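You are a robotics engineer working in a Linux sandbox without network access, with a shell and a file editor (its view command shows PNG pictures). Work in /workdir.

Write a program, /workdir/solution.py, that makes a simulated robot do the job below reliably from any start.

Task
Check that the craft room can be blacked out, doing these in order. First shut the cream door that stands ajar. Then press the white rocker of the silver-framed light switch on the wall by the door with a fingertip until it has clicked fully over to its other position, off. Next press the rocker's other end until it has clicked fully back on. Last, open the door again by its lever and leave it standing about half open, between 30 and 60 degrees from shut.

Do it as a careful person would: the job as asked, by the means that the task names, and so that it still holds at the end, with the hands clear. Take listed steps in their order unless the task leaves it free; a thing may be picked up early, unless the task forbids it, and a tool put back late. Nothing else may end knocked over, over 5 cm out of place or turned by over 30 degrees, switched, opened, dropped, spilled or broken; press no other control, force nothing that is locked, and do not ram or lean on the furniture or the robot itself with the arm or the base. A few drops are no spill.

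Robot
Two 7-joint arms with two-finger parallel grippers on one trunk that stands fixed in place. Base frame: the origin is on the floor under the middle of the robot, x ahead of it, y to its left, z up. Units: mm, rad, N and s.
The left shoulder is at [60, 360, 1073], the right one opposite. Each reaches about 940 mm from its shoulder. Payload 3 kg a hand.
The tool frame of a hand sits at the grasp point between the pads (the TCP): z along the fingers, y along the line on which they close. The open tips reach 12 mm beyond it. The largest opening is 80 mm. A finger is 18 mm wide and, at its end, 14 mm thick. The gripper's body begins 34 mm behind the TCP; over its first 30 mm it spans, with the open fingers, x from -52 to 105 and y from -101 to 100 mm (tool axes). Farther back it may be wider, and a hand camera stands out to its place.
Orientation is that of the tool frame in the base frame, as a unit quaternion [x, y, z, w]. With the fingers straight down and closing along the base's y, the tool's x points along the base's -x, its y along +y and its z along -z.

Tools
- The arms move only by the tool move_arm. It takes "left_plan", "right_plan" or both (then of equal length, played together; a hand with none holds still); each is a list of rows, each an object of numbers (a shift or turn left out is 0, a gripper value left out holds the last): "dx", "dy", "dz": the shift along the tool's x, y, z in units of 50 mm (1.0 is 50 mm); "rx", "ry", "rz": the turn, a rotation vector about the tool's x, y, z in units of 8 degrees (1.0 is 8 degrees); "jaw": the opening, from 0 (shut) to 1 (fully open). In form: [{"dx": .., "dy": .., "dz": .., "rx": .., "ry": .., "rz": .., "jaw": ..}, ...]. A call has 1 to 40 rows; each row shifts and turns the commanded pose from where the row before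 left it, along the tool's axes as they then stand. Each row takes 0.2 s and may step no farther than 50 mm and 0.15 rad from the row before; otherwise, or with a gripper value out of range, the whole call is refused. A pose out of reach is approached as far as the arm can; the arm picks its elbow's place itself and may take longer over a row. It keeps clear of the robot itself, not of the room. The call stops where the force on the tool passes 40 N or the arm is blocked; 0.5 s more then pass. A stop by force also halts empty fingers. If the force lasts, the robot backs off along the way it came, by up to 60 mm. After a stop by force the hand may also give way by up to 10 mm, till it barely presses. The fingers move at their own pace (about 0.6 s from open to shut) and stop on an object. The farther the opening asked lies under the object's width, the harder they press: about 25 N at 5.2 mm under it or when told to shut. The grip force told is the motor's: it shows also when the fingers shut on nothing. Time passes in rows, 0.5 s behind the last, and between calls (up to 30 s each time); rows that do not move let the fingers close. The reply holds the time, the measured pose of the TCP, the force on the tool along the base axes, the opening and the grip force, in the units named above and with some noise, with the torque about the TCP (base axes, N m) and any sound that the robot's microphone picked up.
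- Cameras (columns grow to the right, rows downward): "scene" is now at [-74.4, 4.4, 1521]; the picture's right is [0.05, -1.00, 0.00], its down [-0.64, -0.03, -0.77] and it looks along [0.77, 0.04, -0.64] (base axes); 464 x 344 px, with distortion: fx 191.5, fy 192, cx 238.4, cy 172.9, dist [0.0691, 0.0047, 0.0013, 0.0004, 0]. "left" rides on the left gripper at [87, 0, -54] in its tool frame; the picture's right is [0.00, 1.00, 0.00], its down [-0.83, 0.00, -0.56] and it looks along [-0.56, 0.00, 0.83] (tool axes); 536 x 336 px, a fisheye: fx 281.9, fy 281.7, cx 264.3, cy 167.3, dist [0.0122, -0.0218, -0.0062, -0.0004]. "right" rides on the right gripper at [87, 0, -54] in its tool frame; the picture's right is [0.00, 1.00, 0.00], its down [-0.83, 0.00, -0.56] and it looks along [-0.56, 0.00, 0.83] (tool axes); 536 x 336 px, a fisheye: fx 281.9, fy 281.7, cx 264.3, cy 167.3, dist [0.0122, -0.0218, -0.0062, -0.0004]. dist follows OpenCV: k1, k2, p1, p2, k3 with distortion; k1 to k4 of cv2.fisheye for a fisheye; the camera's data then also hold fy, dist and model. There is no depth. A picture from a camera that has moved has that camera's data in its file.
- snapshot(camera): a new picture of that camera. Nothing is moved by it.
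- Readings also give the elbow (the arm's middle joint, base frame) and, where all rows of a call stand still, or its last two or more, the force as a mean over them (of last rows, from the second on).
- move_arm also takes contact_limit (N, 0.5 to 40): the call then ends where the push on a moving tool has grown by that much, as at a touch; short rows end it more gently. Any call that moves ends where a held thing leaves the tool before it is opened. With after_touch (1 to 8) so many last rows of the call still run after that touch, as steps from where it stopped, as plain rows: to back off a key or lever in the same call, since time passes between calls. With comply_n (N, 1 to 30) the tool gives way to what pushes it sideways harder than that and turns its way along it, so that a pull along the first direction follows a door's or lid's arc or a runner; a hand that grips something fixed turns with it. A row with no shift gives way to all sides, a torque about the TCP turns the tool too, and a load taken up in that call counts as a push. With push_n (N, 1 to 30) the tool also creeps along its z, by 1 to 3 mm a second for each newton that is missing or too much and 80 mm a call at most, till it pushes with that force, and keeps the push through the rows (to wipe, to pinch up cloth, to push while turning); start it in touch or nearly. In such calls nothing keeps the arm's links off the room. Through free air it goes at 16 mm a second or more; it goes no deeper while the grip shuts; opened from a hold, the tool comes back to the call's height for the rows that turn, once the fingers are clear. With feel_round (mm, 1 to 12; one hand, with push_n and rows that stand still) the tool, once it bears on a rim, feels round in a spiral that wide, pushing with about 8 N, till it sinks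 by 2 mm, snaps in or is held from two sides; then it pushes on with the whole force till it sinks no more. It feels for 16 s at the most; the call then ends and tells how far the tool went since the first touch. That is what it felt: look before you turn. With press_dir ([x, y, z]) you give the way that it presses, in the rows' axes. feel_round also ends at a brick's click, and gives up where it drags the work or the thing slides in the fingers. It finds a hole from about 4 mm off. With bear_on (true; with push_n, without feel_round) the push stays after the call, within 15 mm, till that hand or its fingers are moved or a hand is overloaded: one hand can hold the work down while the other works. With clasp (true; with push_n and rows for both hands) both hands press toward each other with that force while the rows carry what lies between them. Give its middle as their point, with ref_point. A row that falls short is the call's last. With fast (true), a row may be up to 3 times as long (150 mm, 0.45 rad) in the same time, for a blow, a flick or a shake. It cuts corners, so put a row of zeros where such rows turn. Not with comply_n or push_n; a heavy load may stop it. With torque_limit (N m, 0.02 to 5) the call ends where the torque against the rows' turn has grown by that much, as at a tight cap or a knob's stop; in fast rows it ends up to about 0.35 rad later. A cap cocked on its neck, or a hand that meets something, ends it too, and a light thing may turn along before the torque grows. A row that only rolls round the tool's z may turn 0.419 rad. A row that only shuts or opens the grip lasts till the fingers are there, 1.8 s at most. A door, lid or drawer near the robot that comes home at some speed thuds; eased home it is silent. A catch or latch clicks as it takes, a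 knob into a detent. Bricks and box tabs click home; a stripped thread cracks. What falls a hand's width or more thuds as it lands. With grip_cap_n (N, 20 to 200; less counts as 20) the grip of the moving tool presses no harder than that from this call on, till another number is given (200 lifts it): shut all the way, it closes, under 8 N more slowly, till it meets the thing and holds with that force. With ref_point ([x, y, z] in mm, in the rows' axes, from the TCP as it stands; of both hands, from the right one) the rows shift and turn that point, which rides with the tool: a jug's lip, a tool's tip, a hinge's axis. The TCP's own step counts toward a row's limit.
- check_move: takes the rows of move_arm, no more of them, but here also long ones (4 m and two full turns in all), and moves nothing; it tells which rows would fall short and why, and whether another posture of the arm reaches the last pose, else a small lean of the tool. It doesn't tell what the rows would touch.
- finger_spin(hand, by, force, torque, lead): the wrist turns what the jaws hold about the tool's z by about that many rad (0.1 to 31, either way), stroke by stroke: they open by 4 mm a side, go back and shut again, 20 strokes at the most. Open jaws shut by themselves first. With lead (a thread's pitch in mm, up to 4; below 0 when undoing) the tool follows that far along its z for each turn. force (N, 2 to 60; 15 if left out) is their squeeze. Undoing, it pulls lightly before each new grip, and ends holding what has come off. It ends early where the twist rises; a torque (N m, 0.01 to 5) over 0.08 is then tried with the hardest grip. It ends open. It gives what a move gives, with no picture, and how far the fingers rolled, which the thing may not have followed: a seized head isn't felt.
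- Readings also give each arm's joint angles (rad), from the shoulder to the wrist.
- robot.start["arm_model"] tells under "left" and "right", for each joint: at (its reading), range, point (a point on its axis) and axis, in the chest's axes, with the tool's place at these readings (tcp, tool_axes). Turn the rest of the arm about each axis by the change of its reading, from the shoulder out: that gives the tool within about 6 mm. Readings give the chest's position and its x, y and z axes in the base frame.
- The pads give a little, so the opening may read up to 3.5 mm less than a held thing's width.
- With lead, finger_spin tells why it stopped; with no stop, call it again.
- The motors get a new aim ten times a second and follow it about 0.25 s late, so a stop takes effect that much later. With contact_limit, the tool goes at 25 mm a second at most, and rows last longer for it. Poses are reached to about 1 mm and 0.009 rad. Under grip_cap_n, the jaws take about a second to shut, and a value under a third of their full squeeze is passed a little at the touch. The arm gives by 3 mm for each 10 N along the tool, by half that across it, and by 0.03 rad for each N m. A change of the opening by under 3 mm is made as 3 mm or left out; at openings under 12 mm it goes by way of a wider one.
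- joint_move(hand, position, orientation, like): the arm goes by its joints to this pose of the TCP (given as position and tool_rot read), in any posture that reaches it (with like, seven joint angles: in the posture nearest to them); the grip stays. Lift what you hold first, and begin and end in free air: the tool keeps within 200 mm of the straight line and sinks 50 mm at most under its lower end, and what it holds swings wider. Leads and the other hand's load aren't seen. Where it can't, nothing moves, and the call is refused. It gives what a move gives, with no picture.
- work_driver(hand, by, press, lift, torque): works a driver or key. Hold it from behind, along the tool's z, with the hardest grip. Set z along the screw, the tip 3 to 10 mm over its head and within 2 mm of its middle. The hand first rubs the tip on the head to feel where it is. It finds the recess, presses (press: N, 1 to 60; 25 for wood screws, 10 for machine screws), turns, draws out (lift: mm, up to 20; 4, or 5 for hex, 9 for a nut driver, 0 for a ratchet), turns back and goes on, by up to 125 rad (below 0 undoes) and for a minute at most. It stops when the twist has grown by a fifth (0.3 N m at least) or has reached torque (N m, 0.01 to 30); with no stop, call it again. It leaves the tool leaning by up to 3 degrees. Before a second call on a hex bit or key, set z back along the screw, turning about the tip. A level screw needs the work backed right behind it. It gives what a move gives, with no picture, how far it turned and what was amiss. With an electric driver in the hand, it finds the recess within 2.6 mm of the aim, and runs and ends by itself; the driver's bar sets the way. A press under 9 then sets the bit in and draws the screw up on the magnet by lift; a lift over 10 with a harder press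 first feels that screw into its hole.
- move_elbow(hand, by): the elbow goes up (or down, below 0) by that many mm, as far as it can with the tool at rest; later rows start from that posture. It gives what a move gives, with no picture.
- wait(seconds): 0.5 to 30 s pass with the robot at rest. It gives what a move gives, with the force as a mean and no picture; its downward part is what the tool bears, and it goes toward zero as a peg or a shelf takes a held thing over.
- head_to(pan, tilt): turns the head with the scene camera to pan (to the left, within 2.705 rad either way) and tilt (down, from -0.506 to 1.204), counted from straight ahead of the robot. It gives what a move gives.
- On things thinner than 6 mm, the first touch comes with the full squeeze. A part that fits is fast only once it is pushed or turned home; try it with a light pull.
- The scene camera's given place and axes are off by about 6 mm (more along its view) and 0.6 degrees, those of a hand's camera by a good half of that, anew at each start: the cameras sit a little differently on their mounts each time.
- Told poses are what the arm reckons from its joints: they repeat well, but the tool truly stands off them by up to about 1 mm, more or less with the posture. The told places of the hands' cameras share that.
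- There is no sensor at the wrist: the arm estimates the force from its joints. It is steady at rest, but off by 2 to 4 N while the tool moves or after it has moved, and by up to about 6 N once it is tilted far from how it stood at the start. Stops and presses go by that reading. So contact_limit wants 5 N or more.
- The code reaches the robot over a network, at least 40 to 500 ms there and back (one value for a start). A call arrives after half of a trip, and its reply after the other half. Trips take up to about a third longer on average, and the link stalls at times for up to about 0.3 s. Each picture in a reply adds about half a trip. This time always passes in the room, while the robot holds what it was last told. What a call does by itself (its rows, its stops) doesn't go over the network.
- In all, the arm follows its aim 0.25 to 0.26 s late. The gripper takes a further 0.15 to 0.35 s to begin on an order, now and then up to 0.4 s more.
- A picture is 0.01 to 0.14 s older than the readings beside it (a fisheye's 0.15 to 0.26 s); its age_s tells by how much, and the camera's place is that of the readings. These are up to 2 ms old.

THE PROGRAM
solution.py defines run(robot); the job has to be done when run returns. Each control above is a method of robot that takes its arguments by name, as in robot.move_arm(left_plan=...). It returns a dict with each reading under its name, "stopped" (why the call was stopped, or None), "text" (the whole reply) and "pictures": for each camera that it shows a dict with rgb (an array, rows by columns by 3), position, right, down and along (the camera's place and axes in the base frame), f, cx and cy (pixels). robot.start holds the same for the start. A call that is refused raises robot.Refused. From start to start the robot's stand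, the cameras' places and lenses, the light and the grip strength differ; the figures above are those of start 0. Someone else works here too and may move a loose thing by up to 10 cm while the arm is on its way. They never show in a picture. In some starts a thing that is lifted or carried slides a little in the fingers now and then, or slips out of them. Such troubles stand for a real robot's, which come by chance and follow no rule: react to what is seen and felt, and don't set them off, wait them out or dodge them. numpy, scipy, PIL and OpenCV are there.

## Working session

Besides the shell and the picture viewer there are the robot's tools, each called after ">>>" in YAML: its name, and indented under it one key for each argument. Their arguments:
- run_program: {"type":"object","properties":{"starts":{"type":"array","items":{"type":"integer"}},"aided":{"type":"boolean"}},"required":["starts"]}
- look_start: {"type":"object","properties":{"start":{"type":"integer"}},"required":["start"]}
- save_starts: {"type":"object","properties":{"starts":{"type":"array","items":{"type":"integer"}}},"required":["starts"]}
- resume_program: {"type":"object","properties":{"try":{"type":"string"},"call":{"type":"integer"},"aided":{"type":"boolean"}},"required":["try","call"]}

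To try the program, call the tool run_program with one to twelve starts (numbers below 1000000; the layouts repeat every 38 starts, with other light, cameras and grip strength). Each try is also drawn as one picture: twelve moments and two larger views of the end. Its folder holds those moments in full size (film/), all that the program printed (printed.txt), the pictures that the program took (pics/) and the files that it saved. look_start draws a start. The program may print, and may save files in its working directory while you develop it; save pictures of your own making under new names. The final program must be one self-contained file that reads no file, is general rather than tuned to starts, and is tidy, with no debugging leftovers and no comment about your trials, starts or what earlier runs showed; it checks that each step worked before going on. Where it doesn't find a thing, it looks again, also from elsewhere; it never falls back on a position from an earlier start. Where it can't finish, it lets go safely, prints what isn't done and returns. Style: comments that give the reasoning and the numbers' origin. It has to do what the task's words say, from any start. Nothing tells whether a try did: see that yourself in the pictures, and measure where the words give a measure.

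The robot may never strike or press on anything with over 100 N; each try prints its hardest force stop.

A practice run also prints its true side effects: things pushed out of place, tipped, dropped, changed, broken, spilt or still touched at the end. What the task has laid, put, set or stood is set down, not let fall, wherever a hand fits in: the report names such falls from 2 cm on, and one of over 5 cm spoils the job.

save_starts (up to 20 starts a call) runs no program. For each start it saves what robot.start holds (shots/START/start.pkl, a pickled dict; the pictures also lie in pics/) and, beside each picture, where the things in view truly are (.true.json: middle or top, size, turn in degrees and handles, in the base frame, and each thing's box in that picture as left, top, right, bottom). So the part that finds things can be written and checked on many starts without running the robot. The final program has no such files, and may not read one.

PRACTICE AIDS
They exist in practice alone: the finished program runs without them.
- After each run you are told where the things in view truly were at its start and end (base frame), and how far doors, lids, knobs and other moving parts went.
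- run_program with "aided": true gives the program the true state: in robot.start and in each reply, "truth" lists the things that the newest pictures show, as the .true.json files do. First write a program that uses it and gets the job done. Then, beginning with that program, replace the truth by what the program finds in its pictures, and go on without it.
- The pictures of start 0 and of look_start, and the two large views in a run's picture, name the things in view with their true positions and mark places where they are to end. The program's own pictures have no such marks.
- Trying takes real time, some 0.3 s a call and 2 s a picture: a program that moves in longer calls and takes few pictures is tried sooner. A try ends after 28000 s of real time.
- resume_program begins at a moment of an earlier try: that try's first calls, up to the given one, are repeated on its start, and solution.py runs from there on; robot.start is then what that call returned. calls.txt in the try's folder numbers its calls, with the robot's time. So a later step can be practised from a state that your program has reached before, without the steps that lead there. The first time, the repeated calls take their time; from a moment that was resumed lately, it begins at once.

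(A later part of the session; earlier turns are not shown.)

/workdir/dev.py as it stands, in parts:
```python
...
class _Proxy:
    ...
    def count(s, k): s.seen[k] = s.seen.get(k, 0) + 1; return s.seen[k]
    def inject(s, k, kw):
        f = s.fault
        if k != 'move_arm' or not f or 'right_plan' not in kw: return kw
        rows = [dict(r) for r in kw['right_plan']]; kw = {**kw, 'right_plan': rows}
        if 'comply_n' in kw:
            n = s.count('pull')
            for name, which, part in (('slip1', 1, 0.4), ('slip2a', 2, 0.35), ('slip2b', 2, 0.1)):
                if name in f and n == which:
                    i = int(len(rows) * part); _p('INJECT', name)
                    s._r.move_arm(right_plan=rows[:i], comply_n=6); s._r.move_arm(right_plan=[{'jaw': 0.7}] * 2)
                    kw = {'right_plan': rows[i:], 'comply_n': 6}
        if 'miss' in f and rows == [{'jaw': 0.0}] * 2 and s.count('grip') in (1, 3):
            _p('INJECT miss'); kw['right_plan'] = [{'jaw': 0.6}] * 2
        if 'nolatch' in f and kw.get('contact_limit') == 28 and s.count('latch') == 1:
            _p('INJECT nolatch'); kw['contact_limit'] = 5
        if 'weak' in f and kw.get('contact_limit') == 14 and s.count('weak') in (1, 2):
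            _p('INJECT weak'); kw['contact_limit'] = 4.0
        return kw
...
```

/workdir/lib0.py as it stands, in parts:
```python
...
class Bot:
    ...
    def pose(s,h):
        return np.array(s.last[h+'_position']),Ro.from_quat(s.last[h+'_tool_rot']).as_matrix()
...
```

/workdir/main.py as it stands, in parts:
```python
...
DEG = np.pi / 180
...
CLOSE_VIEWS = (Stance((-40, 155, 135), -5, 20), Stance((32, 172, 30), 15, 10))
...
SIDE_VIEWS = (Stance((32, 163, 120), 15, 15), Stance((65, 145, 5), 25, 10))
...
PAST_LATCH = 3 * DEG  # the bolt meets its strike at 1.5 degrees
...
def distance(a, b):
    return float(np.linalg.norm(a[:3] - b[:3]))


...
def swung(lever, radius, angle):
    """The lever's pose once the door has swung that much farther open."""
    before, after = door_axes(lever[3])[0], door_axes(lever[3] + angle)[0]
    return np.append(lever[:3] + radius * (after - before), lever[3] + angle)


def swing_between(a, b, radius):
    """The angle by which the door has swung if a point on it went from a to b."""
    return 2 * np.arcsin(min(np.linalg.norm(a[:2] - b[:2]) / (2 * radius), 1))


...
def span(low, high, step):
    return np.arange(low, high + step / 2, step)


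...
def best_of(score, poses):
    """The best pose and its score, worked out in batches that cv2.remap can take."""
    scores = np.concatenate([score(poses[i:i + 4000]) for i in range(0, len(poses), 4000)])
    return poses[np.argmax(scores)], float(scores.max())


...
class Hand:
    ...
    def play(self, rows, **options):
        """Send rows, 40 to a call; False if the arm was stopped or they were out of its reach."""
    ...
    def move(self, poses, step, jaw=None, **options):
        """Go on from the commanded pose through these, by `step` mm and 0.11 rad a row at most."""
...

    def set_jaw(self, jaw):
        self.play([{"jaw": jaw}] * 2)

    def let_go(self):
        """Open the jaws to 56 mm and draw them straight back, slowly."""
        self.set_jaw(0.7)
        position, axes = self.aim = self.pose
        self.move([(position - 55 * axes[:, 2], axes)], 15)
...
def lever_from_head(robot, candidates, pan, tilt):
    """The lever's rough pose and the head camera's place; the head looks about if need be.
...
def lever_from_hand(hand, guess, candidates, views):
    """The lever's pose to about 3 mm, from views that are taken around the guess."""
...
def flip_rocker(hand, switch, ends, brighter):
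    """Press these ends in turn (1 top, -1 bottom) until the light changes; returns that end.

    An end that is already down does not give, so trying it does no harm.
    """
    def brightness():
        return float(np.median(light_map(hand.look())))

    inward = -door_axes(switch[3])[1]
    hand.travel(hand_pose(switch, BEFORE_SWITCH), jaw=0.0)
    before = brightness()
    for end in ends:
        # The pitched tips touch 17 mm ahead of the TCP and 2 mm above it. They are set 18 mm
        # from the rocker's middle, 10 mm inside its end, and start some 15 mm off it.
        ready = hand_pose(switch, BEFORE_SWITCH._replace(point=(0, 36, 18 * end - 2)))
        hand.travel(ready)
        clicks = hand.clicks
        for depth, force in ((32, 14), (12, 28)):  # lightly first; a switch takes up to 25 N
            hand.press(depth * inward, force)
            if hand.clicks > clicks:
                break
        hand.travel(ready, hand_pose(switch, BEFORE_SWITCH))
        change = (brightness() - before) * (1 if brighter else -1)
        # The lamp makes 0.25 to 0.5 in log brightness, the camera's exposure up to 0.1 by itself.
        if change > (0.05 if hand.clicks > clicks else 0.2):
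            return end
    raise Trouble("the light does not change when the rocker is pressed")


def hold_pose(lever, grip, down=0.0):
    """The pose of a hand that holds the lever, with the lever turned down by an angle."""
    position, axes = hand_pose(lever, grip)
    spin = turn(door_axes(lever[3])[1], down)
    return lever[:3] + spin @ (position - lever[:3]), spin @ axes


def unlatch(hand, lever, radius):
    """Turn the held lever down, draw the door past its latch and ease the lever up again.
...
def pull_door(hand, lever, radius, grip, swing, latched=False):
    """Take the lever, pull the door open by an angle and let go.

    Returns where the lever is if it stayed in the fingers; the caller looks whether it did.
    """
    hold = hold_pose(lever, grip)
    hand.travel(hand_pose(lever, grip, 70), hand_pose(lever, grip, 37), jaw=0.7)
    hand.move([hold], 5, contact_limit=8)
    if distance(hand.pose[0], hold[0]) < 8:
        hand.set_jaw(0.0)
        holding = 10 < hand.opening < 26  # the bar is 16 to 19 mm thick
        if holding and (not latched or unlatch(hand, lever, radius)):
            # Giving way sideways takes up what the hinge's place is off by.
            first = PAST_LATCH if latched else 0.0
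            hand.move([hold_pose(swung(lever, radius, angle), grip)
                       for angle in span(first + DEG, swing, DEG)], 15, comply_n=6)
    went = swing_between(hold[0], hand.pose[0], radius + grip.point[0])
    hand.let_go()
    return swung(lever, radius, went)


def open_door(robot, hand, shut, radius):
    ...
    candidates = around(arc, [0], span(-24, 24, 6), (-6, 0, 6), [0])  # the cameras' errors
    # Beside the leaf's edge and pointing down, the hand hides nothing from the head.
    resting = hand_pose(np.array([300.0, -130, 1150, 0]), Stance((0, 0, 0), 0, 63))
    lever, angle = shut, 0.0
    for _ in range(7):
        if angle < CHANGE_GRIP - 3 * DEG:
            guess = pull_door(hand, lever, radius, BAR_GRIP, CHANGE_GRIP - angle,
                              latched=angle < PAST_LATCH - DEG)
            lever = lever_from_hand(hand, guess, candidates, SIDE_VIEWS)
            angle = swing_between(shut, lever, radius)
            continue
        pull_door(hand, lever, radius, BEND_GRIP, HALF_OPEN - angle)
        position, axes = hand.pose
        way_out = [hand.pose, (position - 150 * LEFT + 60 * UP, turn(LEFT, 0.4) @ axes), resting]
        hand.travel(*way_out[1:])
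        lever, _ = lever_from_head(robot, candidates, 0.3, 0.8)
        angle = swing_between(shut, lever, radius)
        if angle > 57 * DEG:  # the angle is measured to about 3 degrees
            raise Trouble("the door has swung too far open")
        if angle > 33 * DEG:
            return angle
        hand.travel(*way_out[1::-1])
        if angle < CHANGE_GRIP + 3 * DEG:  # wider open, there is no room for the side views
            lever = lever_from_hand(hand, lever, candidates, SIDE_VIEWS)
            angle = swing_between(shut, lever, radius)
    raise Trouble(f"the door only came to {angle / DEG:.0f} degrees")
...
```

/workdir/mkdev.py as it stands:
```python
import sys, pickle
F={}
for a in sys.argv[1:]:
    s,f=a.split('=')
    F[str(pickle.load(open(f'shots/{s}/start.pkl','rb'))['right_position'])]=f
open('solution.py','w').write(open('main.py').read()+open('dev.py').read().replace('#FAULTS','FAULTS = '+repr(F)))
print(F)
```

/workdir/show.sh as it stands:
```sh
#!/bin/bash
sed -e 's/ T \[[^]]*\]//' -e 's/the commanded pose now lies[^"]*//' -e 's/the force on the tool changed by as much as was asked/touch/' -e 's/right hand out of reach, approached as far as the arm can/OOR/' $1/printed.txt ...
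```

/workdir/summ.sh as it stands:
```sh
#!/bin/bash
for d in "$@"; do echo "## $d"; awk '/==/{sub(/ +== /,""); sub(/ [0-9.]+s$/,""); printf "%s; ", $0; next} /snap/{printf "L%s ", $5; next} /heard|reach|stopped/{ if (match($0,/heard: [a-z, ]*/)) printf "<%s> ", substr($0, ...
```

View /workdir/runs/012_start54/film.png

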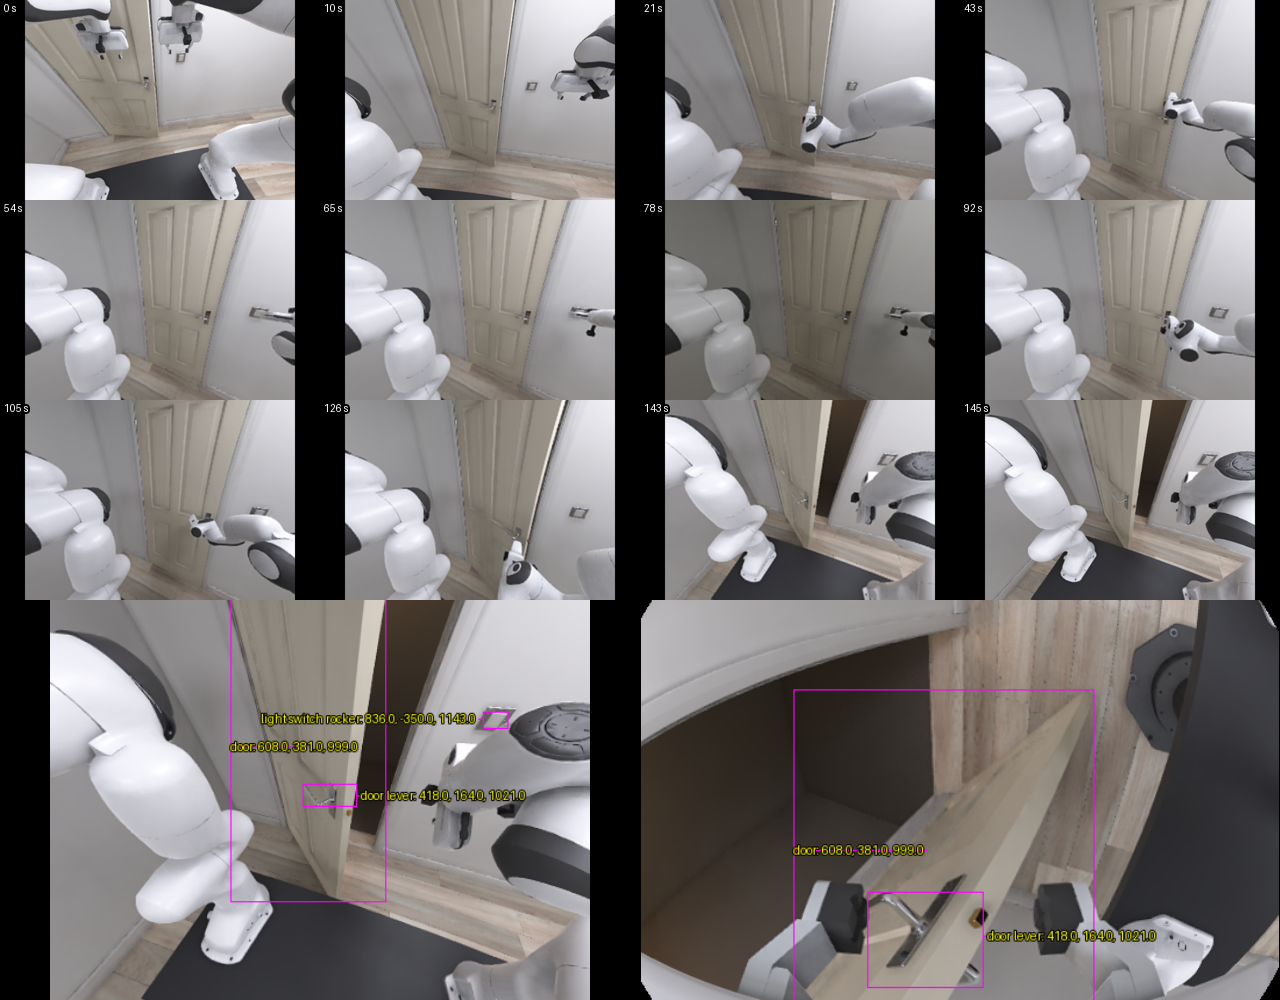

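```bash
cd /workdir && python - <<'EOF'
s=open('main.py').read()
def rep(a,b):
    global s
    assert s.count(a)==1,(s.count(a),a)
    s=s.replace(a,b)
rep('''            lever = lever_from_hand(hand, guess, candidates, SIDE_VIEWS)
            angle = swing_between(shut, lever, radius)
            continue
''','''            # At a door that has hardly moved, the side views are past the wrist's range.
            views = SIDE_VIEWS if swing_between(shut, guess, radius) > 12 * DEG else CLOSE_VIEWS
            lever = lever_from_hand(hand, guess, candidates, views)
            angle = swing_between(shut, lever, radius)
            continue
''')
rep('''        lever, _ = lever_from_head(robot, candidates, 0.3, 0.8)
''','''        lever, _ = lever_from_head(robot, candidates, 0.3, 0.8)
        lever[2] = shut[2]  # the hand camera has told the height better
''')
rep('''        for depth, force in ((32, 14), (12, 28)):  # lightly first; a switch takes up to 25 N
''','''        # Lightly first. A switch takes up to 25 N, under which the arm itself gives by 8 mm.
        for depth, force in ((32, 14), (16, 28)):
''')
rep('''    return poses[np.argmax(scores)], float(scores.max())
''','''    return poses[np.argmax(scores)].copy(), float(scores.max())
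''')
open('main.py','w').write(s)
EOF
awk 'length>100{print FILENAME": "FNR": "length}' main.py; python -m pyflakes main.py 2>/dev/null
python mkdev.py 0=short 3=slip2a 4=miss 6=miss 7=short 22=slip2a,weak
```

```text
{'[509.0, -296.2, 1329.1]': 'short', '[482.4, -190.3, 1300.4]': 'slip2a', '[598.0, -321.0, 1269.6]': 'miss', '[541.5, -233.1, 1306.7]': 'miss', '[557.3, -212.9, 1303.7]': 'short', '[549.0, -256.6, 1286.1]': 'slip2a,weak'}
```

>>> run_program:
  starts: [0,3,4,6,7,22]

```text
start 0: the program ran to its end; ended at 212 s after 100 calls; force stops 0; side effects: none; picture: runs/013_start0/film.png
truly, at the start (base frame, mm): door middle [670.0, 307.0, 999.0], turned to 15.0 degrees (shut 0.0, open 100.0); light switch rocker middle [736.0, -350.0, 1143.0], turned to 7.0 degrees (shut -7.0, open 7.0); door lever middle [595.0, 28.0, 1021.0], turned to -0.0 degrees (shut 0.0, open 40.0)
truly, at the end (base frame, mm): door middle [509.0, 380.0, 999.0], turned to 41.0 degrees (shut 0.0, open 100.0); door lever middle [319.0, 163.0, 1021.0], turned to -0.0 degrees (shut 0.0, open 40.0)
truly, parts that move: door turns from 0 (shut) to 100 (open) degrees: 15 at the start, -0 to 41 on the way, 41 at the end; light switch rocker turns from -7 (shut) to 7 (open) degrees: 7 at the start, -7 to 7 on the way, 7 at the end; door lever turns from 0 (shut) to 40 (open) degrees: -0 at the start, -0 to 37.4 on the way, -0 at the end
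fault: short
Done: door shut, light off and on again, door left 39 degrees open.

start 3: the program ran to its end; ended at 165 s after 98 calls; force stops 0; side effects: none; picture: runs/013_start3/film.png
truly, at the start (base frame, mm): door middle [670.0, 307.0, 999.0], turned to 15.0 degrees (shut 0.0, open 100.0); light switch rocker middle [736.0, -350.0, 1143.0], turned to 7.0 degrees (shut -7.0, open 7.0); door lever middle [595.0, 28.0, 1021.0], turned to -0.0 degrees (shut 0.0, open 40.0)
truly, at the end (base frame, mm): door middle [518.0, 374.0, 999.0], turned to 39.3 degrees (shut 0.0, open 100.0); door lever middle [335.0, 150.0, 1021.0], turned to -0.0 degrees (shut 0.0, open 40.0)
truly, parts that move: door turns from 0 (shut) to 100 (open) degrees: 15 at the start, -0 to 39.4 on the way, 39.3 at the end; light switch rocker turns from -7 (shut) to 7 (open) degrees: 7 at the start, -7 to 7 on the way, 7 at the end; door lever turns from 0 (shut) to 40 (open) degrees: -0 at the start, -0 to 37.2 on the way, -0 at the end
fault: slip2a
Done: door shut, light off and on again, door left 40 degrees open.

start 4: the program ran to its end; ended at 217 s after 112 calls; force stops 1, the hardest at 40 N; side effects: none; picture: runs/013_start4/film.png
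truly, at the start (base frame, mm): door middle [770.0, 307.0, 999.0], turned to 15.0 degrees (shut 0.0, open 100.0); light switch rocker middle [836.0, -350.0, 1143.0], turned to 7.0 degrees (shut -7.0, open 7.0); door lever middle [695.0, 28.0, 1021.0], turned to -0.0 degrees (shut 0.0, open 40.0)
truly, at the end (base frame, mm): door middle [616.0, 375.0, 999.0], turned to 39.7 degrees (shut 0.0, open 100.0); light switch rocker middle [836.0, -350.0, 1143.0], turned to 7.0 degrees (shut -7.0, open 7.0); door lever middle [432.0, 153.0, 1021.0], turned to -0.0 degrees (shut 0.0, open 40.0)
truly, parts that move: door turns from 0 (shut) to 100 (open) degrees: 15 at the start, -0 to 39.7 on the way, 39.7 at the end; light switch rocker turns from -7 (shut) to 7 (open) degrees: 7 at the start, -7 to 7 on the way, 7 at the end; door lever turns from 0 (shut) to 40 (open) degrees: -0 at the start, -0 to 36.7 on the way, -0 at the end
fault: miss
Done: door shut, light off and on again, door left 38 degrees open.

start 6: the program ran to its end; ended at 178 s after 112 calls; force stops 0; side effects: none; picture: runs/013_start6/film.png
truly, at the start (base frame, mm): door middle [670.0, 307.0, 999.0], turned to 15.0 degrees (shut 0.0, open 100.0); light switch rocker middle [736.0, -350.0, 1143.0], turned to 7.0 degrees (shut -7.0, open 7.0); door lever middle [595.0, 28.0, 1021.0], turned to -0.0 degrees (shut 0.0, open 40.0)
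truly, at the end (base frame, mm): door middle [506.0, 383.0, 999.0], turned to 41.6 degrees (shut 0.0, open 100.0); light switch rocker middle [736.0, -350.0, 1143.0], turned to 7.0 degrees (shut -7.0, open 7.0); door lever middle [314.0, 167.0, 1021.0], turned to -0.0 degrees (shut 0.0, open 40.0)
truly, parts that move: door turns from 0 (shut) to 100 (open) degrees: 15 at the start, -0 to 41.6 on the way, 41.6 at the end; light switch rocker turns from -7 (shut) to 7 (open) degrees: 7 at the start, -7 to 7 on the way, 7 at the end; door lever turns from 0 (shut) to 40 (open) degrees: -0 at the start, -0 to 36.9 on the way, -0 at the end
fault: miss
Done: door shut, light off and on again, door left 41 degrees open.

start 7: the program ran to its end; ended at 173 s after 100 calls; force stops 0; side effects: none; picture: runs/013_start7/film.png
truly, at the start (base frame, mm): door middle [770.0, 357.0, 999.0], turned to 15.0 degrees (shut 0.0, open 100.0); light switch rocker middle [836.0, -300.0, 1143.0], turned to 7.0 degrees (shut -7.0, open 7.0); door lever middle [695.0, 78.0, 1021.0], turned to -0.0 degrees (shut 0.0, open 40.0)
truly, at the end (base frame, mm): door middle [610.0, 429.0, 999.0], turned to 40.8 degrees (shut 0.0, open 100.0); light switch rocker middle [836.0, -300.0, 1143.0], turned to 7.0 degrees (shut -7.0, open 7.0); door lever middle [422.0, 211.0, 1021.0], turned to -0.0 degrees (shut 0.0, open 40.0)
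truly, parts that move: door turns from 0 (shut) to 100 (open) degrees: 15 at the start, -0 to 40.8 on the way, 40.8 at the end; light switch rocker turns from -7 (shut) to 7 (open) degrees: 7 at the start, -7 to 7 on the way, 7 at the end; door lever turns from 0 (shut) to 40 (open) degrees: -0 at the start, -0 to 36.9 on the way, -0 at the end
fault: short
Done: door shut, light off and on again, door left 40 degrees open.

start 22: the program ran to its end; ended at 240 s after 129 calls; force stops 1, the hardest at 40 N; side effects: none; picture: runs/013_start22/film.png
truly, at the start (base frame, mm): door middle [770.0, 357.0, 999.0], turned to 15.0 degrees (shut 0.0, open 100.0); light switch rocker middle [836.0, -300.0, 1143.0], turned to 7.0 degrees (shut -7.0, open 7.0); door lever middle [695.0, 78.0, 1021.0], turned to -0.0 degrees (shut 0.0, open 40.0)
truly, at the end (base frame, mm): door middle [610.0, 430.0, 999.0], turned to 40.9 degrees (shut 0.0, open 100.0); light switch rocker middle [836.0, -300.0, 1143.0], turned to 7.0 degrees (shut -7.0, open 7.0); door lever middle [421.0, 212.0, 1021.0], turned to -0.0 degrees (shut 0.0, open 40.0)
truly, parts that move: door turns from 0 (shut) to 100 (open) degrees: 15 at the start, -0 to 40.9 on the way, 40.9 at the end; light switch rocker turns from -7 (shut) to 7 (open) degrees: 7 at the start, -7 to 7 on the way, 7 at the end; door lever turns from 0 (shut) to 40 (open) degrees: -0 at the start, -0 to 36.5 on the way, -0 at the end
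fault: slip2a,weak
Done: door shut, light off and on again, door left 39 degrees open.
```

```bash
cd /workdir && grep -H -E "passed its limit|reach" runs/013_*/log.txt | sed -E 's/the force on the tool//' | cut -c1-260; echo; ./summ.sh runs/013_start22 runs/013_start4 | cut -c1-2200
```

```text
runs/013_start22/log.txt:55 m 90.0 16 {'contact_limit': 28} [820.4, -299.1, 1123.3] F [2.8, -0.9, -0.6] 0.0 [-2.79, -0.4, 2.79, 1.89, -0.27, -0.19, 0.4] ['heard: click', 'stopped in row 6 (right hand):  passed its limit at 40 N (the readings are from after the
runs/013_start4/log.txt:105 m 201.9 2  [523.4, 55.4, 1020.4] F [-1.4, 3.7, -0.5] 18.9 [1.35, 0.16, -0.54, 2.31, -2.52, 0.8, 1.39] ['stopped in row 1 (right hand):  passed its limit at 40 N (the readings are from after the']

## runs/013_start22
L5.08 spot_lever [ 718. 50. 1000. 10.] 0.4; L4.89 fit_mount [-1.1 0.5 -4.2] 0.96; fit_lever [ 663.6 44.4 1020.6 15.3] 0.74; L4.91 L4.86 fit_lever [ 665.9 45.7 1019.1 15.1] 0.76; L5.10 find_radius 732.0; <click> L5.00 L4.93 fit_lever [ 852.5 21.8 1019.1 -0.2] 0.72; L5.28 fit_switch [ 847.8 -300.2 1142.1 -0.2] 1.0; L5.16 L5.14 fit_switch [ 836.8 -299.7 1141.6 -0.2] 1.0; L5.24 <click> L4.83 flip_rocker 1; L4.79 <click> L5.18 flip_rocker -1; unlatch True; pull_door [ 564. 79.7 1019.1 22.9]; L4.80 L4.82 fit_lever [ 563.2 80. 1019.4 23.4] 0.69; pull_door [ 379.7 194.1 1019.4 40.4]; L4.99 spot_lever [ 519.8 112.2 1025.1 26.8] 0.52; pull_door [ 516.2 114. 1019.1 27.1]; L4.99 spot_lever [ 519.8 112.2 1025.1 26.8] 0.5; pull_door [ 516.4 113.9 1019.1 27.1]; L4.99 spot_lever [ 519.8 112.2 1025.1 26.8] 0.47; pull_door [ 516.2 114. 1019.1 27.1]; L4.99 spot_lever [ 514.1 109.1 1025.1 27.3] 0.47; pull_door [ 386. 193.1 1019.1 39.3]; L4.96 spot_lever [ 396.1 203. 1019.1 38.3] 0.39; ## runs/013_start4
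L5.09 spot_lever [ 706. 0. 1000. 10.] 0.42; L5.08 fit_mount [ 0.8 0.8 -0.8] 0.95; fit_lever [ 661.6 -5.6 1020.6 15.8] 0.7; L5.11 L5.03 fit_lever [ 663.6 -5.6 1019.1 15.7] 0.77; L5.09 find_radius 744.0; <click, thud> L5.10 L5.09 fit_lever [ 851.2 -28.9 1019.3 0.1] 0.76; L5.34 fit_switch [ 846.8 -350.9 1139.3 0.1] 1.0; L5.44 L5.33 fit_switch [ 836.8 -350.4 1141.3 0.1] 1.0; L5.26 <click> L5.01 flip_rocker 1; L5.05 <click> L5.29 flip_rocker -1; pull_door [ 850.4 -28.9 1019.3 0.1]; L5.07 L5.09 fit_lever [ 852.5 -28.4 1018.8 -0.3] 0.75; unlatch True; pull_door [ 560.4 29.7 1018.8 22.8]; L4.99 L5.07 fit_lever [ 559.4 31.2 1018.8 23.8] 0.72; pull_door [ 558.6 31.5 1018.8 23.9]; L4.99 spot_lever [ 566.6 34.2 1019.3 22.6] 0.59; L4.97 L4.97 fit_lever [ 559.9 31.2 1018.6 23.7] 0.73; pull_door [ 373.1 149. 1018.6 40.8]; L4.95 spot_lever [ 393.4 135.5 1013.3 38.1] 0.52; 
```

```bash
cd /workdir && awk '/== flip_rocker -1/{p=1} p' runs/013_start22/log.txt | grep -v snap | sed -E 's/the force on the tool//' | cut -c1-210 | tail -n +12
```

```text
68 m 125.7 20 {'comply_n': 6} [551.7, 171.9, 1018.6] F [2.5, 0.7, 0.2] 15.9 [0.67, 0.52, 0.4, 1.81, -1.82, 1.18, 0.73] 
69 m 127.2 2  [552.3, 170.3, 1019.7] F [2.9, -2.1, 0.0] 55.9 [0.67, 0.51, 0.4, 1.81, -1.82, 1.17, 0.73] 
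70 m 128.7 4  [499.5, 174.0, 1034.5] F [-0.4, -2.0, 0.1] 55.9 [0.71, 0.43, 0.44, 1.9, -1.75, 1.23, 0.74] 
   == pull_door [ 564.    79.7 1019.1   22.9] 0.0s
71 m 130.4 5  [402.0, 113.7, 1138.2] F [1.3, -3.3, 1.2] 79.9 [0.72, 0.01, 0.52, 2.17, -1.48, 1.26, 0.64] 
74 m 133.5 4  [404.1, 76.1, 1025.2] F [2.8, -1.4, 0.3] 79.9 [0.69, 0.09, 0.5, 2.41, -1.84, 1.22, 0.99] 
   == fit_lever [ 563.2   80.  1019.4   23.4] 0.69 0.1s
77 m 136.9 5  [491.6, 90.2, 1024.5] F [1.4, -1.9, -2.1] 55.9 [0.55, 0.15, 0.37, 2.31, -2.41, 0.89, 1.23] 
78 m 139.2 8 {'contact_limit': 8} [525.9, 104.2, 1019.5] F [1.2, -2.3, -0.9] 55.9 [0.53, 0.24, 0.35, 2.2, -2.45, 0.87, 1.21] 
79 m 140.9 2  [525.8, 104.4, 1020.6] F [1.9, -2.0, 2.3] 18.9 [0.53, 0.24, 0.35, 2.2, -2.45, 0.87, 1.2] 
INJECT slip2a
80 m 147.5 12 {'comply_n': 6} [350.7, 227.3, 1016.9] F [0.4, -2.4, 0.9] 56.6 [0.89, 0.46, 0.56, 1.99, -1.82, 1.47, 0.92] 
81 m 148.7 2  [350.5, 227.3, 1017.0] F [0.3, -2.1, 0.9] 56.6 [0.89, 0.46, 0.55, 2.0, -1.82, 1.47, 0.92] 
82 m 150.2 4  [296.5, 223.2, 1024.3] F [1.6, -1.8, -0.2] 56.6 [0.94, 0.42, 0.6, 2.04, -1.74, 1.54, 0.93] 
   == pull_door [ 379.7  194.1 1019.4   40.4] 0.0s
83 m 153.3 12  [299.6, -129.4, 1150.2] F [-1.3, 1.1, 0.6] 56.6 [1.03, -0.94, -0.07, 2.74, -0.49, 1.11, -0.42] 
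   == spot_lever [ 519.8  112.2 1025.1   26.8] 0.52 0.1s
87 m 160.3 12  [298.7, 221.3, 1023.6] F [2.5, -2.1, -0.8] 56.6 [0.87, 0.45, 0.68, 2.04, -1.77, 1.58, 0.92] 
88 m 162.2 6  [449.8, 127.9, 1024.7] F [0.2, -1.9, -0.8] 56.6 [0.54, 0.18, 0.52, 2.29, -2.21, 1.01, 1.11] 
89 m 165.3 8 {'contact_limit': 8} [483.1, 139.9, 1018.2] F [1.6, -2.5, 0.2] 56.6 [0.52, 0.27, 0.5, 2.2, -2.26, 1.0, 1.09] 
90 m 167.0 2  [484.3, 142.2, 1017.9] F [6.8, 7.6, -3.7] 0.0 [0.52, 0.28, 0.5, 2.19, -2.27, 0.99, 1.09] 
91 m 169.2 2  [484.3, 142.2, 1017.6] F [1.6, -1.1, -1.1] 56.2 [0.52, 0.28, 0.5, 2.19, -2.26, 1.0, 1.09] 
92 m 170.8 4  [431.2, 122.3, 1026.9] F [0.4, -1.0, -0.4] 56.2 [0.55, 0.14, 0.54, 2.34, -2.18, 1.02, 1.12] 
   == pull_door [ 516.2  114.  1019.1   27.1] 0.0s
93 m 174.6 11  [300.5, -129.2, 1149.0] F [0.1, -1.2, -0.7] 56.2 [0.98, -0.93, -0.03, 2.74, -0.46, 1.09, -0.44] 
   == spot_lever [ 519.8  112.2 1025.1   26.8] 0.5 0.1s
97 m 181.3 11  [431.0, 121.2, 1027.5] F [1.2, -1.3, -0.9] 56.2 [0.58, 0.14, 0.51, 2.34, -2.18, 1.02, 1.12] 
98 m 182.4 2  [447.7, 127.7, 1025.4] F [1.6, -2.5, -1.0] 56.2 [0.56, 0.18, 0.5, 2.29, -2.2, 1.0, 1.12] 
99 m 184.8 8 {'contact_limit': 8} [483.3, 137.8, 1019.1] F [0.3, -0.3, -1.5] 56.2 [0.55, 0.26, 0.47, 2.2, -2.26, 0.98, 1.1] 
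100 m 186.7 2  [485.1, 141.8, 1018.7] F [7.7, 11.1, -2.9] 0.0 [0.55, 0.27, 0.47, 2.19, -2.26, 0.98, 1.1] 
101 m 189.7 2  [485.0, 141.9, 1019.2] F [1.4, -1.2, -1.1] 56.2 [0.55, 0.27, 0.47, 2.19, -2.26, 0.98, 1.09] 
102 m 191.2 4  [431.6, 122.6, 1027.6] F [1.3, 0.6, -1.4] 56.2 [0.57, 0.14, 0.51, 2.34, -2.18, 1.0, 1.12] 
   == pull_door [ 516.4  113.9 1019.1   27.1] 0.0s
103 m 194.3 11  [297.0, -130.1, 1148.6] F [1.0, -0.6, -0.5] 56.2 [0.98, -0.94, -0.03, 2.75, -0.45, 1.09, -0.44] 
   == spot_lever [ 519.8  112.2 1025.1   26.8] 0.47 0.1s
107 m 201.1 11  [434.5, 121.4, 1027.9] F [3.0, -0.4, -1.1] 56.2 [0.47, 0.15, 0.61, 2.34, -2.19, 1.02, 1.11] 
108 m 203.2 2  [449.0, 127.4, 1024.1] F [0.2, -2.3, -1.7] 56.2 [0.47, 0.19, 0.6, 2.3, -2.21, 1.03, 1.11] 
109 m 205.5 8 {'contact_limit': 8} [483.5, 138.1, 1019.0] F [1.0, -1.9, -0.7] 56.2 [0.45, 0.28, 0.57, 2.2, -2.26, 1.01, 1.09] 
110 m 207.2 2  [485.6, 141.7, 1018.2] F [8.3, 11.3, -3.9] 0.0 [0.45, 0.29, 0.57, 2.19, -2.27, 1.01, 1.08] 
111 m 209.3 2  [485.3, 141.5, 1018.7] F [1.2, 0.7, -1.1] 56.2 [0.45, 0.29, 0.57, 2.19, -2.27, 1.01, 1.08] 
112 m 210.9 4  [431.8, 121.8, 1026.7] F [1.3, -2.8, -1.7] 56.2 [0.48, 0.15, 0.61, 2.34, -2.18, 1.02, 1.12] 
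   == pull_door [ 516.2  114.  1019.1   27.1] 0.0s
113 m 213.9 11  [296.9, -128.5, 1149.0] F [0.3, 0.5, -0.9] 56.2 [0.95, -0.94, 0.0, 2.75, -0.43, 1.08, -0.46] 
   == spot_lever [ 514.1  109.1 1025.1   27.3] 0.47 0.1s
117 m 220.5 11  [436.1, 118.4, 1027.6] F [1.9, -1.3, -1.8] 56.2 [0.46, 0.15, 0.62, 2.34, -2.17, 1.02, 1.11] 
118 m 222.4 2  [442.8, 125.3, 1024.5] F [0.8, -0.8, -0.9] 56.2 [0.46, 0.18, 0.62, 2.31, -2.2, 1.04, 1.1] 
119 m 224.8 8 {'contact_limit': 8} [477.5, 136.6, 1018.9] F [1.3, -0.9, -1.7] 56.2 [0.45, 0.27, 0.59, 2.22, -2.26, 1.02, 1.08] 
120 m 226.7 2  [477.6, 136.8, 1020.6] F [1.0, -0.3, 1.1] 16.6 [0.45, 0.27, 0.59, 2.22, -2.26, 1.02, 1.08] 
121 m 229.8 12 {'comply_n': 6} [358.4, 228.6, 1020.8] F [6.6, 2.6, 1.4] 16.6 [0.75, 0.49, 0.7, 1.99, -1.87, 1.49, 0.91] 
122 m 232.0 2  [358.8, 228.2, 1020.9] F [2.6, -1.8, -0.2] 55.9 [0.75, 0.49, 0.7, 1.99, -1.87, 1.49, 0.9] 
123 m 233.5 4  [302.5, 222.8, 1028.5] F [2.3, -2.6, 0.0] 55.9 [0.8, 0.44, 0.74, 2.04, -1.78, 1.56, 0.93] 
   == pull_door [ 386.   193.1 1019.1   39.3] 0.0s
124 m 236.7 12  [300.2, -129.6, 1150.3] F [1.6, -0.2, -0.1] 55.9 [0.94, -0.93, -0.0, 2.74, -0.42, 1.08, -0.48] 
   == spot_lever [ 396.1  203.  1019.1   38.3] 0.39 0.1s
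```

```bash
cd /workdir && sed -n 101,107p runs/013_start4/calls.txt; grep -E "^10[3-7] " runs/013_start4/log.txt | cut -c1-200; cat > solution.py <<'EOF'
def run(robot):
    def show(tag, r):
        print(tag, r["right_position"], r["right_force"], r["right_opening"], r["right_finger_force"], r["stopped"])
    show("start", robot.start)
    for i in range(4):
        show("plain", robot.move_arm(right_plan=[{"jaw": 0.0}] * 2))
        robot.move_arm(right_plan=[{"jaw": 0.7}] * 2)
    for i in range(4):
        show("steps", robot.move_arm(right_plan=[{"jaw": j} for j in (0.4, 0.4, 0.35, 0.3, 0.25, 0.2, 0.15, 0.0, 0.0)]))
        robot.move_arm(right_plan=[{"jaw": 0.7}] * 2)
    for dy in (0.06, -0.12):
        robot.move_arm(right_plan=[{"dy": dy}])
        for tag, plan in (("plain", (0.0, 0.0)), ("steps", (0.4, 0.4, 0.35, 0.3, 0.25, 0.2, 0.15, 0.0, 0.0))):
            show(f"{tag} {dy}", robot.move_arm(right_plan=[{"jaw": j} for j in plan], contact_limit=40))
            robot.move_arm(right_plan=[{"jaw": 0.7}] * 2)
EOF
```

```text
101 195.7 s wait
102 196.1 s snapshot
103 198.1 s move_arm
104 200.6 s move_arm
105 201.9 s move_arm
106 206.2 s move_arm
107 207.9 s move_arm
103 m 198.1 4  [488.6, 42.1, 1024.0] F [-1.5, 3.0, -1.0] 55.9 [1.31, 0.05, -0.45, 2.43, -2.48, 0.84, 1.34] 
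104 m 200.6 8 {'contact_limit': 8} [522.6, 55.2, 1017.9] F [-2.2, 1.9, 0.6] 55.9 [1.35, 0.16, -0.54, 2.31, -2.51, 0.78, 1.4] 
105 m 201.9 2  [523.4, 55.4, 1020.4] F [-1.4, 3.7, -0.5] 18.9 [1.35, 0.16, -0.54, 2.31, -2.52, 0.8, 1.39] ['stopped in row 1 (right hand): the force on the tool passed its limit at 40 N (the readings 
106 m 206.2 17 {'comply_n': 6} [345.4, 183.8, 1022.4] F [2.1, 2.5, 2.9] 19.1 [1.59, 0.28, -0.24, 2.14, -1.62, 1.21, 1.0] 
107 m 207.9 2  [345.9, 183.8, 1022.5] F [1.9, 2.5, 2.6] 56.1 [1.59, 0.28, -0.24, 2.14, -1.63, 1.21, 1.0] 
```

>>> resume_program:
  try: "013_start4"
  call: 104

```text
start 4: the program ran to its end; ended at 257 s after 26 calls; force stops 1, the hardest at 40 N; side effects: none; picture: runs/014_start4/film.png
truly, at the start (base frame, mm): door middle [770.0, 307.0, 999.0], turned to 15.0 degrees (shut 0.0, open 100.0); light switch rocker middle [836.0, -350.0, 1143.0], turned to 7.0 degrees (shut -7.0, open 7.0); door lever middle [695.0, 28.0, 1021.0], turned to -0.0 degrees (shut 0.0, open 40.0)
truly, at the end (base frame, mm): door middle [713.0, 323.0, 999.0], turned to 23.6 degrees (shut 0.0, open 100.0); light switch rocker middle [836.0, -350.0, 1143.0], turned to 7.0 degrees (shut -7.0, open 7.0); door lever middle [597.0, 59.0, 1021.0], turned to -0.0 degrees (shut 0.0, open 40.0)
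truly, parts that move: door turns from 0 (shut) to 100 (open) degrees: 15 at the start, -0 to 23.9 on the way, 23.6 at the end; light switch rocker turns from -7 (shut) to 7 (open) degrees: 7 at the start, -7 to 7 on the way, 7 at the end; door lever turns from 0 (shut) to 40 (open) degrees: -0 at the start, -0 to 36.7 on the way, -0 at the end
start [522.7, 55.4, 1018.0] [-2.2, 1.9, 0.6] 55.9 0.0 None
plain [523.3, 55.4, 1020.2] [-1.4, 3.7, -0.5] 18.9 39.3 stopped in row 1 (right hand): the force on the tool passed its limit at 40 N (the readings are from after the stop); the commanded pose is now the measured one
plain [523.1, 55.5, 1020.2] [-0.6, 3.5, 1.1] 18.9 38.6 None
plain [523.0, 55.7, 1020.2] [-0.7, 3.3, 0.8] 18.9 39.1 None
plain [522.9, 55.8, 1020.1] [-0.2, 2.8, 0.9] 18.9 39.1 None
steps [523.2, 55.7, 1020.1] [0.2, 2.7, 0.9] 18.9 37.4 None
steps [523.0, 55.8, 1020.1] [0.9, 2.3, 1.6] 18.6 38.2 None
steps [523.4, 55.6, 1020.1] [0.0, 3.0, 0.8] 18.9 39.0 None
steps [523.3, 55.7, 1020.1] [0.2, 3.6, 0.5] 18.6 38.0 None
plain 0.06 [523.8, 56.1, 1020.0] [0.8, 4.3, 6.8] 18.6 38.6 None
steps 0.06 [523.7, 56.3, 1020.0] [-0.1, 3.3, 0.9] 18.4 39.2 None
plain -0.12 [523.8, 55.3, 1020.4] [0.9, 4.1, -7.4] 18.9 39.3 None
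steps -0.12 [523.6, 55.0, 1020.4] [0.7, 4.2, 0.2] 18.4 39.1 None
```

```bash
cd /workdir && cat > solution.py <<'EOF'
def run(robot):
    r = robot.move_arm(right_plan=[{"jaw": j} for j in (0.4, 0.4, 0.35, 0.3, 0.25, 0.2, 0.15, 0.0, 0.0)])
    print(r["right_position"], r["right_force"], r["right_opening"], r["right_finger_force"], r["stopped"])
    robot.move_arm(right_plan=[{"jaw": 0.7}] * 2)
EOF
```

```text
(no output)
```

>>> resume_program:
  try: "013_start4"
  call: 104

```text
start 4: the program ran to its end; ended at 206 s after 2 calls; force stops 0; side effects: none; picture: runs/015_start4/film.png
truly, at the start (base frame, mm): door middle [770.0, 307.0, 999.0], turned to 15.0 degrees (shut 0.0, open 100.0); light switch rocker middle [836.0, -350.0, 1143.0], turned to 7.0 degrees (shut -7.0, open 7.0); door lever middle [695.0, 28.0, 1021.0], turned to -0.0 degrees (shut 0.0, open 40.0)
truly, at the end (base frame, mm): door middle [711.0, 324.0, 999.0], turned to 23.8 degrees (shut 0.0, open 100.0); light switch rocker middle [836.0, -350.0, 1143.0], turned to 7.0 degrees (shut -7.0, open 7.0); door lever middle [595.0, 60.0, 1021.0], turned to -0.0 degrees (shut 0.0, open 40.0)
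truly, parts that move: door turns from 0 (shut) to 100 (open) degrees: 15 at the start, 15 to 23.8 on the way, 23.8 at the end; light switch rocker turns from -7 (shut) to 7 (open) degrees: 7 at the start, 7 to 7 on the way, 7 at the end; door lever turns from 0 (shut) to 40 (open) degrees: -0 at the start, -0 to -0 on the way, -0 at the end
[522.8, 55.7, 1020.1] [-2.0, 1.2, 5.2] 18.9 39.3 None
```

```bash
cd /workdir && python - <<'EOF'
s=open('main.py').read()
def rep(a,b):
    global s
    assert s.count(a)==1,(s.count(a),a)
    s=s.replace(a,b)
rep('''    def set_jaw(self, jaw):
        self.play([{"jaw": jaw}] * 2)

    def let_go(self):
        """Open the jaws to 56 mm and draw them straight back, slowly."""
        self.set_jaw(0.7)
''','''    def grip_bar(self):
        """Shut the jaws; True if they hold the lever's bar, which is 16 to 19 mm thick.

        From 32 mm down they go by 4 mm a row, so that the first pad to touch does not knock.
        """
        self.play([{"jaw": jaw} for jaw in (0.4, 0.4, 0.35, 0.3, 0.25, 0.2, 0.15, 0.0, 0.0)])
        return 10 < self.opening < 26

    def let_go(self):
        """Open the jaws to 56 mm and draw them straight back, slowly."""
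        self.play([{"jaw": 0.7}] * 2)
''')
rep('''    if distance(hand.pose[0], hold[0]) < 8:
        hand.set_jaw(0.0)
        holding = 10 < hand.opening < 26  # the bar is 16 to 19 mm thick
        if holding and (not latched or unlatch(hand, lever, radius)):
            # Giving way sideways takes up what the hinge's place is off by.
            first = PAST_LATCH if latched else 0.0
            hand.move([hold_pose(swung(lever, radius, angle), grip)
                       for angle in span(first + DEG, swing, DEG)], 15, comply_n=6)
''','''    holding = distance(hand.pose[0], hold[0]) < 8 and hand.grip_bar()
    if holding and (not latched or unlatch(hand, lever, radius)):
        # Giving way sideways takes up what the hinge's place is off by.
        first = PAST_LATCH if latched else 0.0
        hand.move([hold_pose(swung(lever, radius, angle), grip)
                   for angle in span(first + DEG, swing, DEG)], 15, comply_n=6)
''')
rep('''        lever, _ = lever_from_head(robot, candidates, 0.3, 0.8)
        lever[2] = shut[2]  # the hand camera has told the height better
''','''        # The head is up to 20 mm off, too much for a grip, so it only tells how far the lever
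        # has gone along the arc on which the hand camera saw it.
        seen, _ = lever_from_head(robot, candidates, 0.3, 0.8)
        lever = swung(lever, radius, swing_between(shut, seen, radius) - angle)
''')
open('main.py','w').write(s)
d=open('dev.py').read()
a="""rows == [{'jaw': 0.0}] * 2 and s.count('grip')"""
assert a in d
d=d.replace(a,"""rows[0] == {'jaw': 0.4} and s.count('grip')""")
d=d.replace("('slip2a', 2, 0.35),","('slip2a', 2, 0.35), ('slip2c', 2, 0.45),")
open('dev.py','w').write(d)
EOF
awk 'length>100{print FILENAME": "FNR": "length}' main.py; grep -n set_jaw main.py; python -c "import main"; sed -n '/^def open_door/,/^def run/p' main.py
python mkdev.py 0=slip2a 3=slip2c 4=miss 8=slip2a 22=slip2a 28=slip2c
```

```text
def open_door(robot, hand, shut, radius):
    """Open the door by its lever and take the hand away; returns the angle that it is seen at.

    Each pull starts from where the door is seen to be, so a missed or lost grip is made good.
    """
    hand.travel(hand_pose(shut, WALL_VIEWS[0]))
    hand.change_posture(hand_pose(shut, BAR_GRIP, 230), LEVER_POSTURE)
    arc = [swung(shut, radius, angle) for angle in span(0, 62, 0.5) * DEG]
    candidates = around(arc, [0], span(-24, 24, 6), (-6, 0, 6), [0])  # the cameras' errors
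    # Beside the leaf's edge and pointing down, the hand hides nothing from the head.
    resting = hand_pose(np.array([300.0, -130, 1150, 0]), Stance((0, 0, 0), 0, 63))
    lever, angle = shut, 0.0
    for _ in range(7):
        if angle < CHANGE_GRIP - 3 * DEG:
            guess = pull_door(hand, lever, radius, BAR_GRIP, CHANGE_GRIP - angle,
                              latched=angle < PAST_LATCH - DEG)
            # At a door that has hardly moved, the side views are past the wrist's range.
            views = SIDE_VIEWS if swing_between(shut, guess, radius) > 12 * DEG else CLOSE_VIEWS
            lever = lever_from_hand(hand, guess, candidates, views)
            angle = swing_between(shut, lever, radius)
            continue
        pull_door(hand, lever, radius, BEND_GRIP, HALF_OPEN - angle)
        position, axes = hand.pose
        way_out = [hand.pose, (position - 150 * LEFT + 60 * UP, turn(LEFT, 0.4) @ axes), resting]
        hand.travel(*way_out[1:])
        # The head is up to 20 mm off, too much for a grip, so it only tells how far the lever
        # has gone along the arc on which the hand camera saw it.
        seen, _ = lever_from_head(robot, candidates, 0.3, 0.8)
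        lever = swung(lever, radius, swing_between(shut, seen, radius) - angle)
        angle = swing_between(shut, lever, radius)
        if angle > 57 * DEG:  # the angle is measured to about 3 degrees
            raise Trouble("the door has swung too far open")
        if angle > 33 * DEG:
            return angle
        hand.travel(*way_out[1::-1])
        if angle < CHANGE_GRIP + 3 * DEG:  # wider open, there is no room for the side views
            lever = lever_from_hand(hand, lever, candidates, SIDE_VIEWS)
            angle = swing_between(shut, lever, radius)
    raise Trouble(f"the door only came to {angle / DEG:.0f} degrees")


def run(robot):
{'[509.0, -296.2, 1329.1]': 'slip2a', '[482.4, -190.3, 1300.4]': 'slip2c', '[598.0, -321.0, 1269.6]': 'miss', '[497.5, -184.4, 1264.5]': 'slip2a', '[549.0, -256.6, 1286.1]': 'slip2a', '[508.9, -141.9, 1286.5]': 'slip2c'}
```

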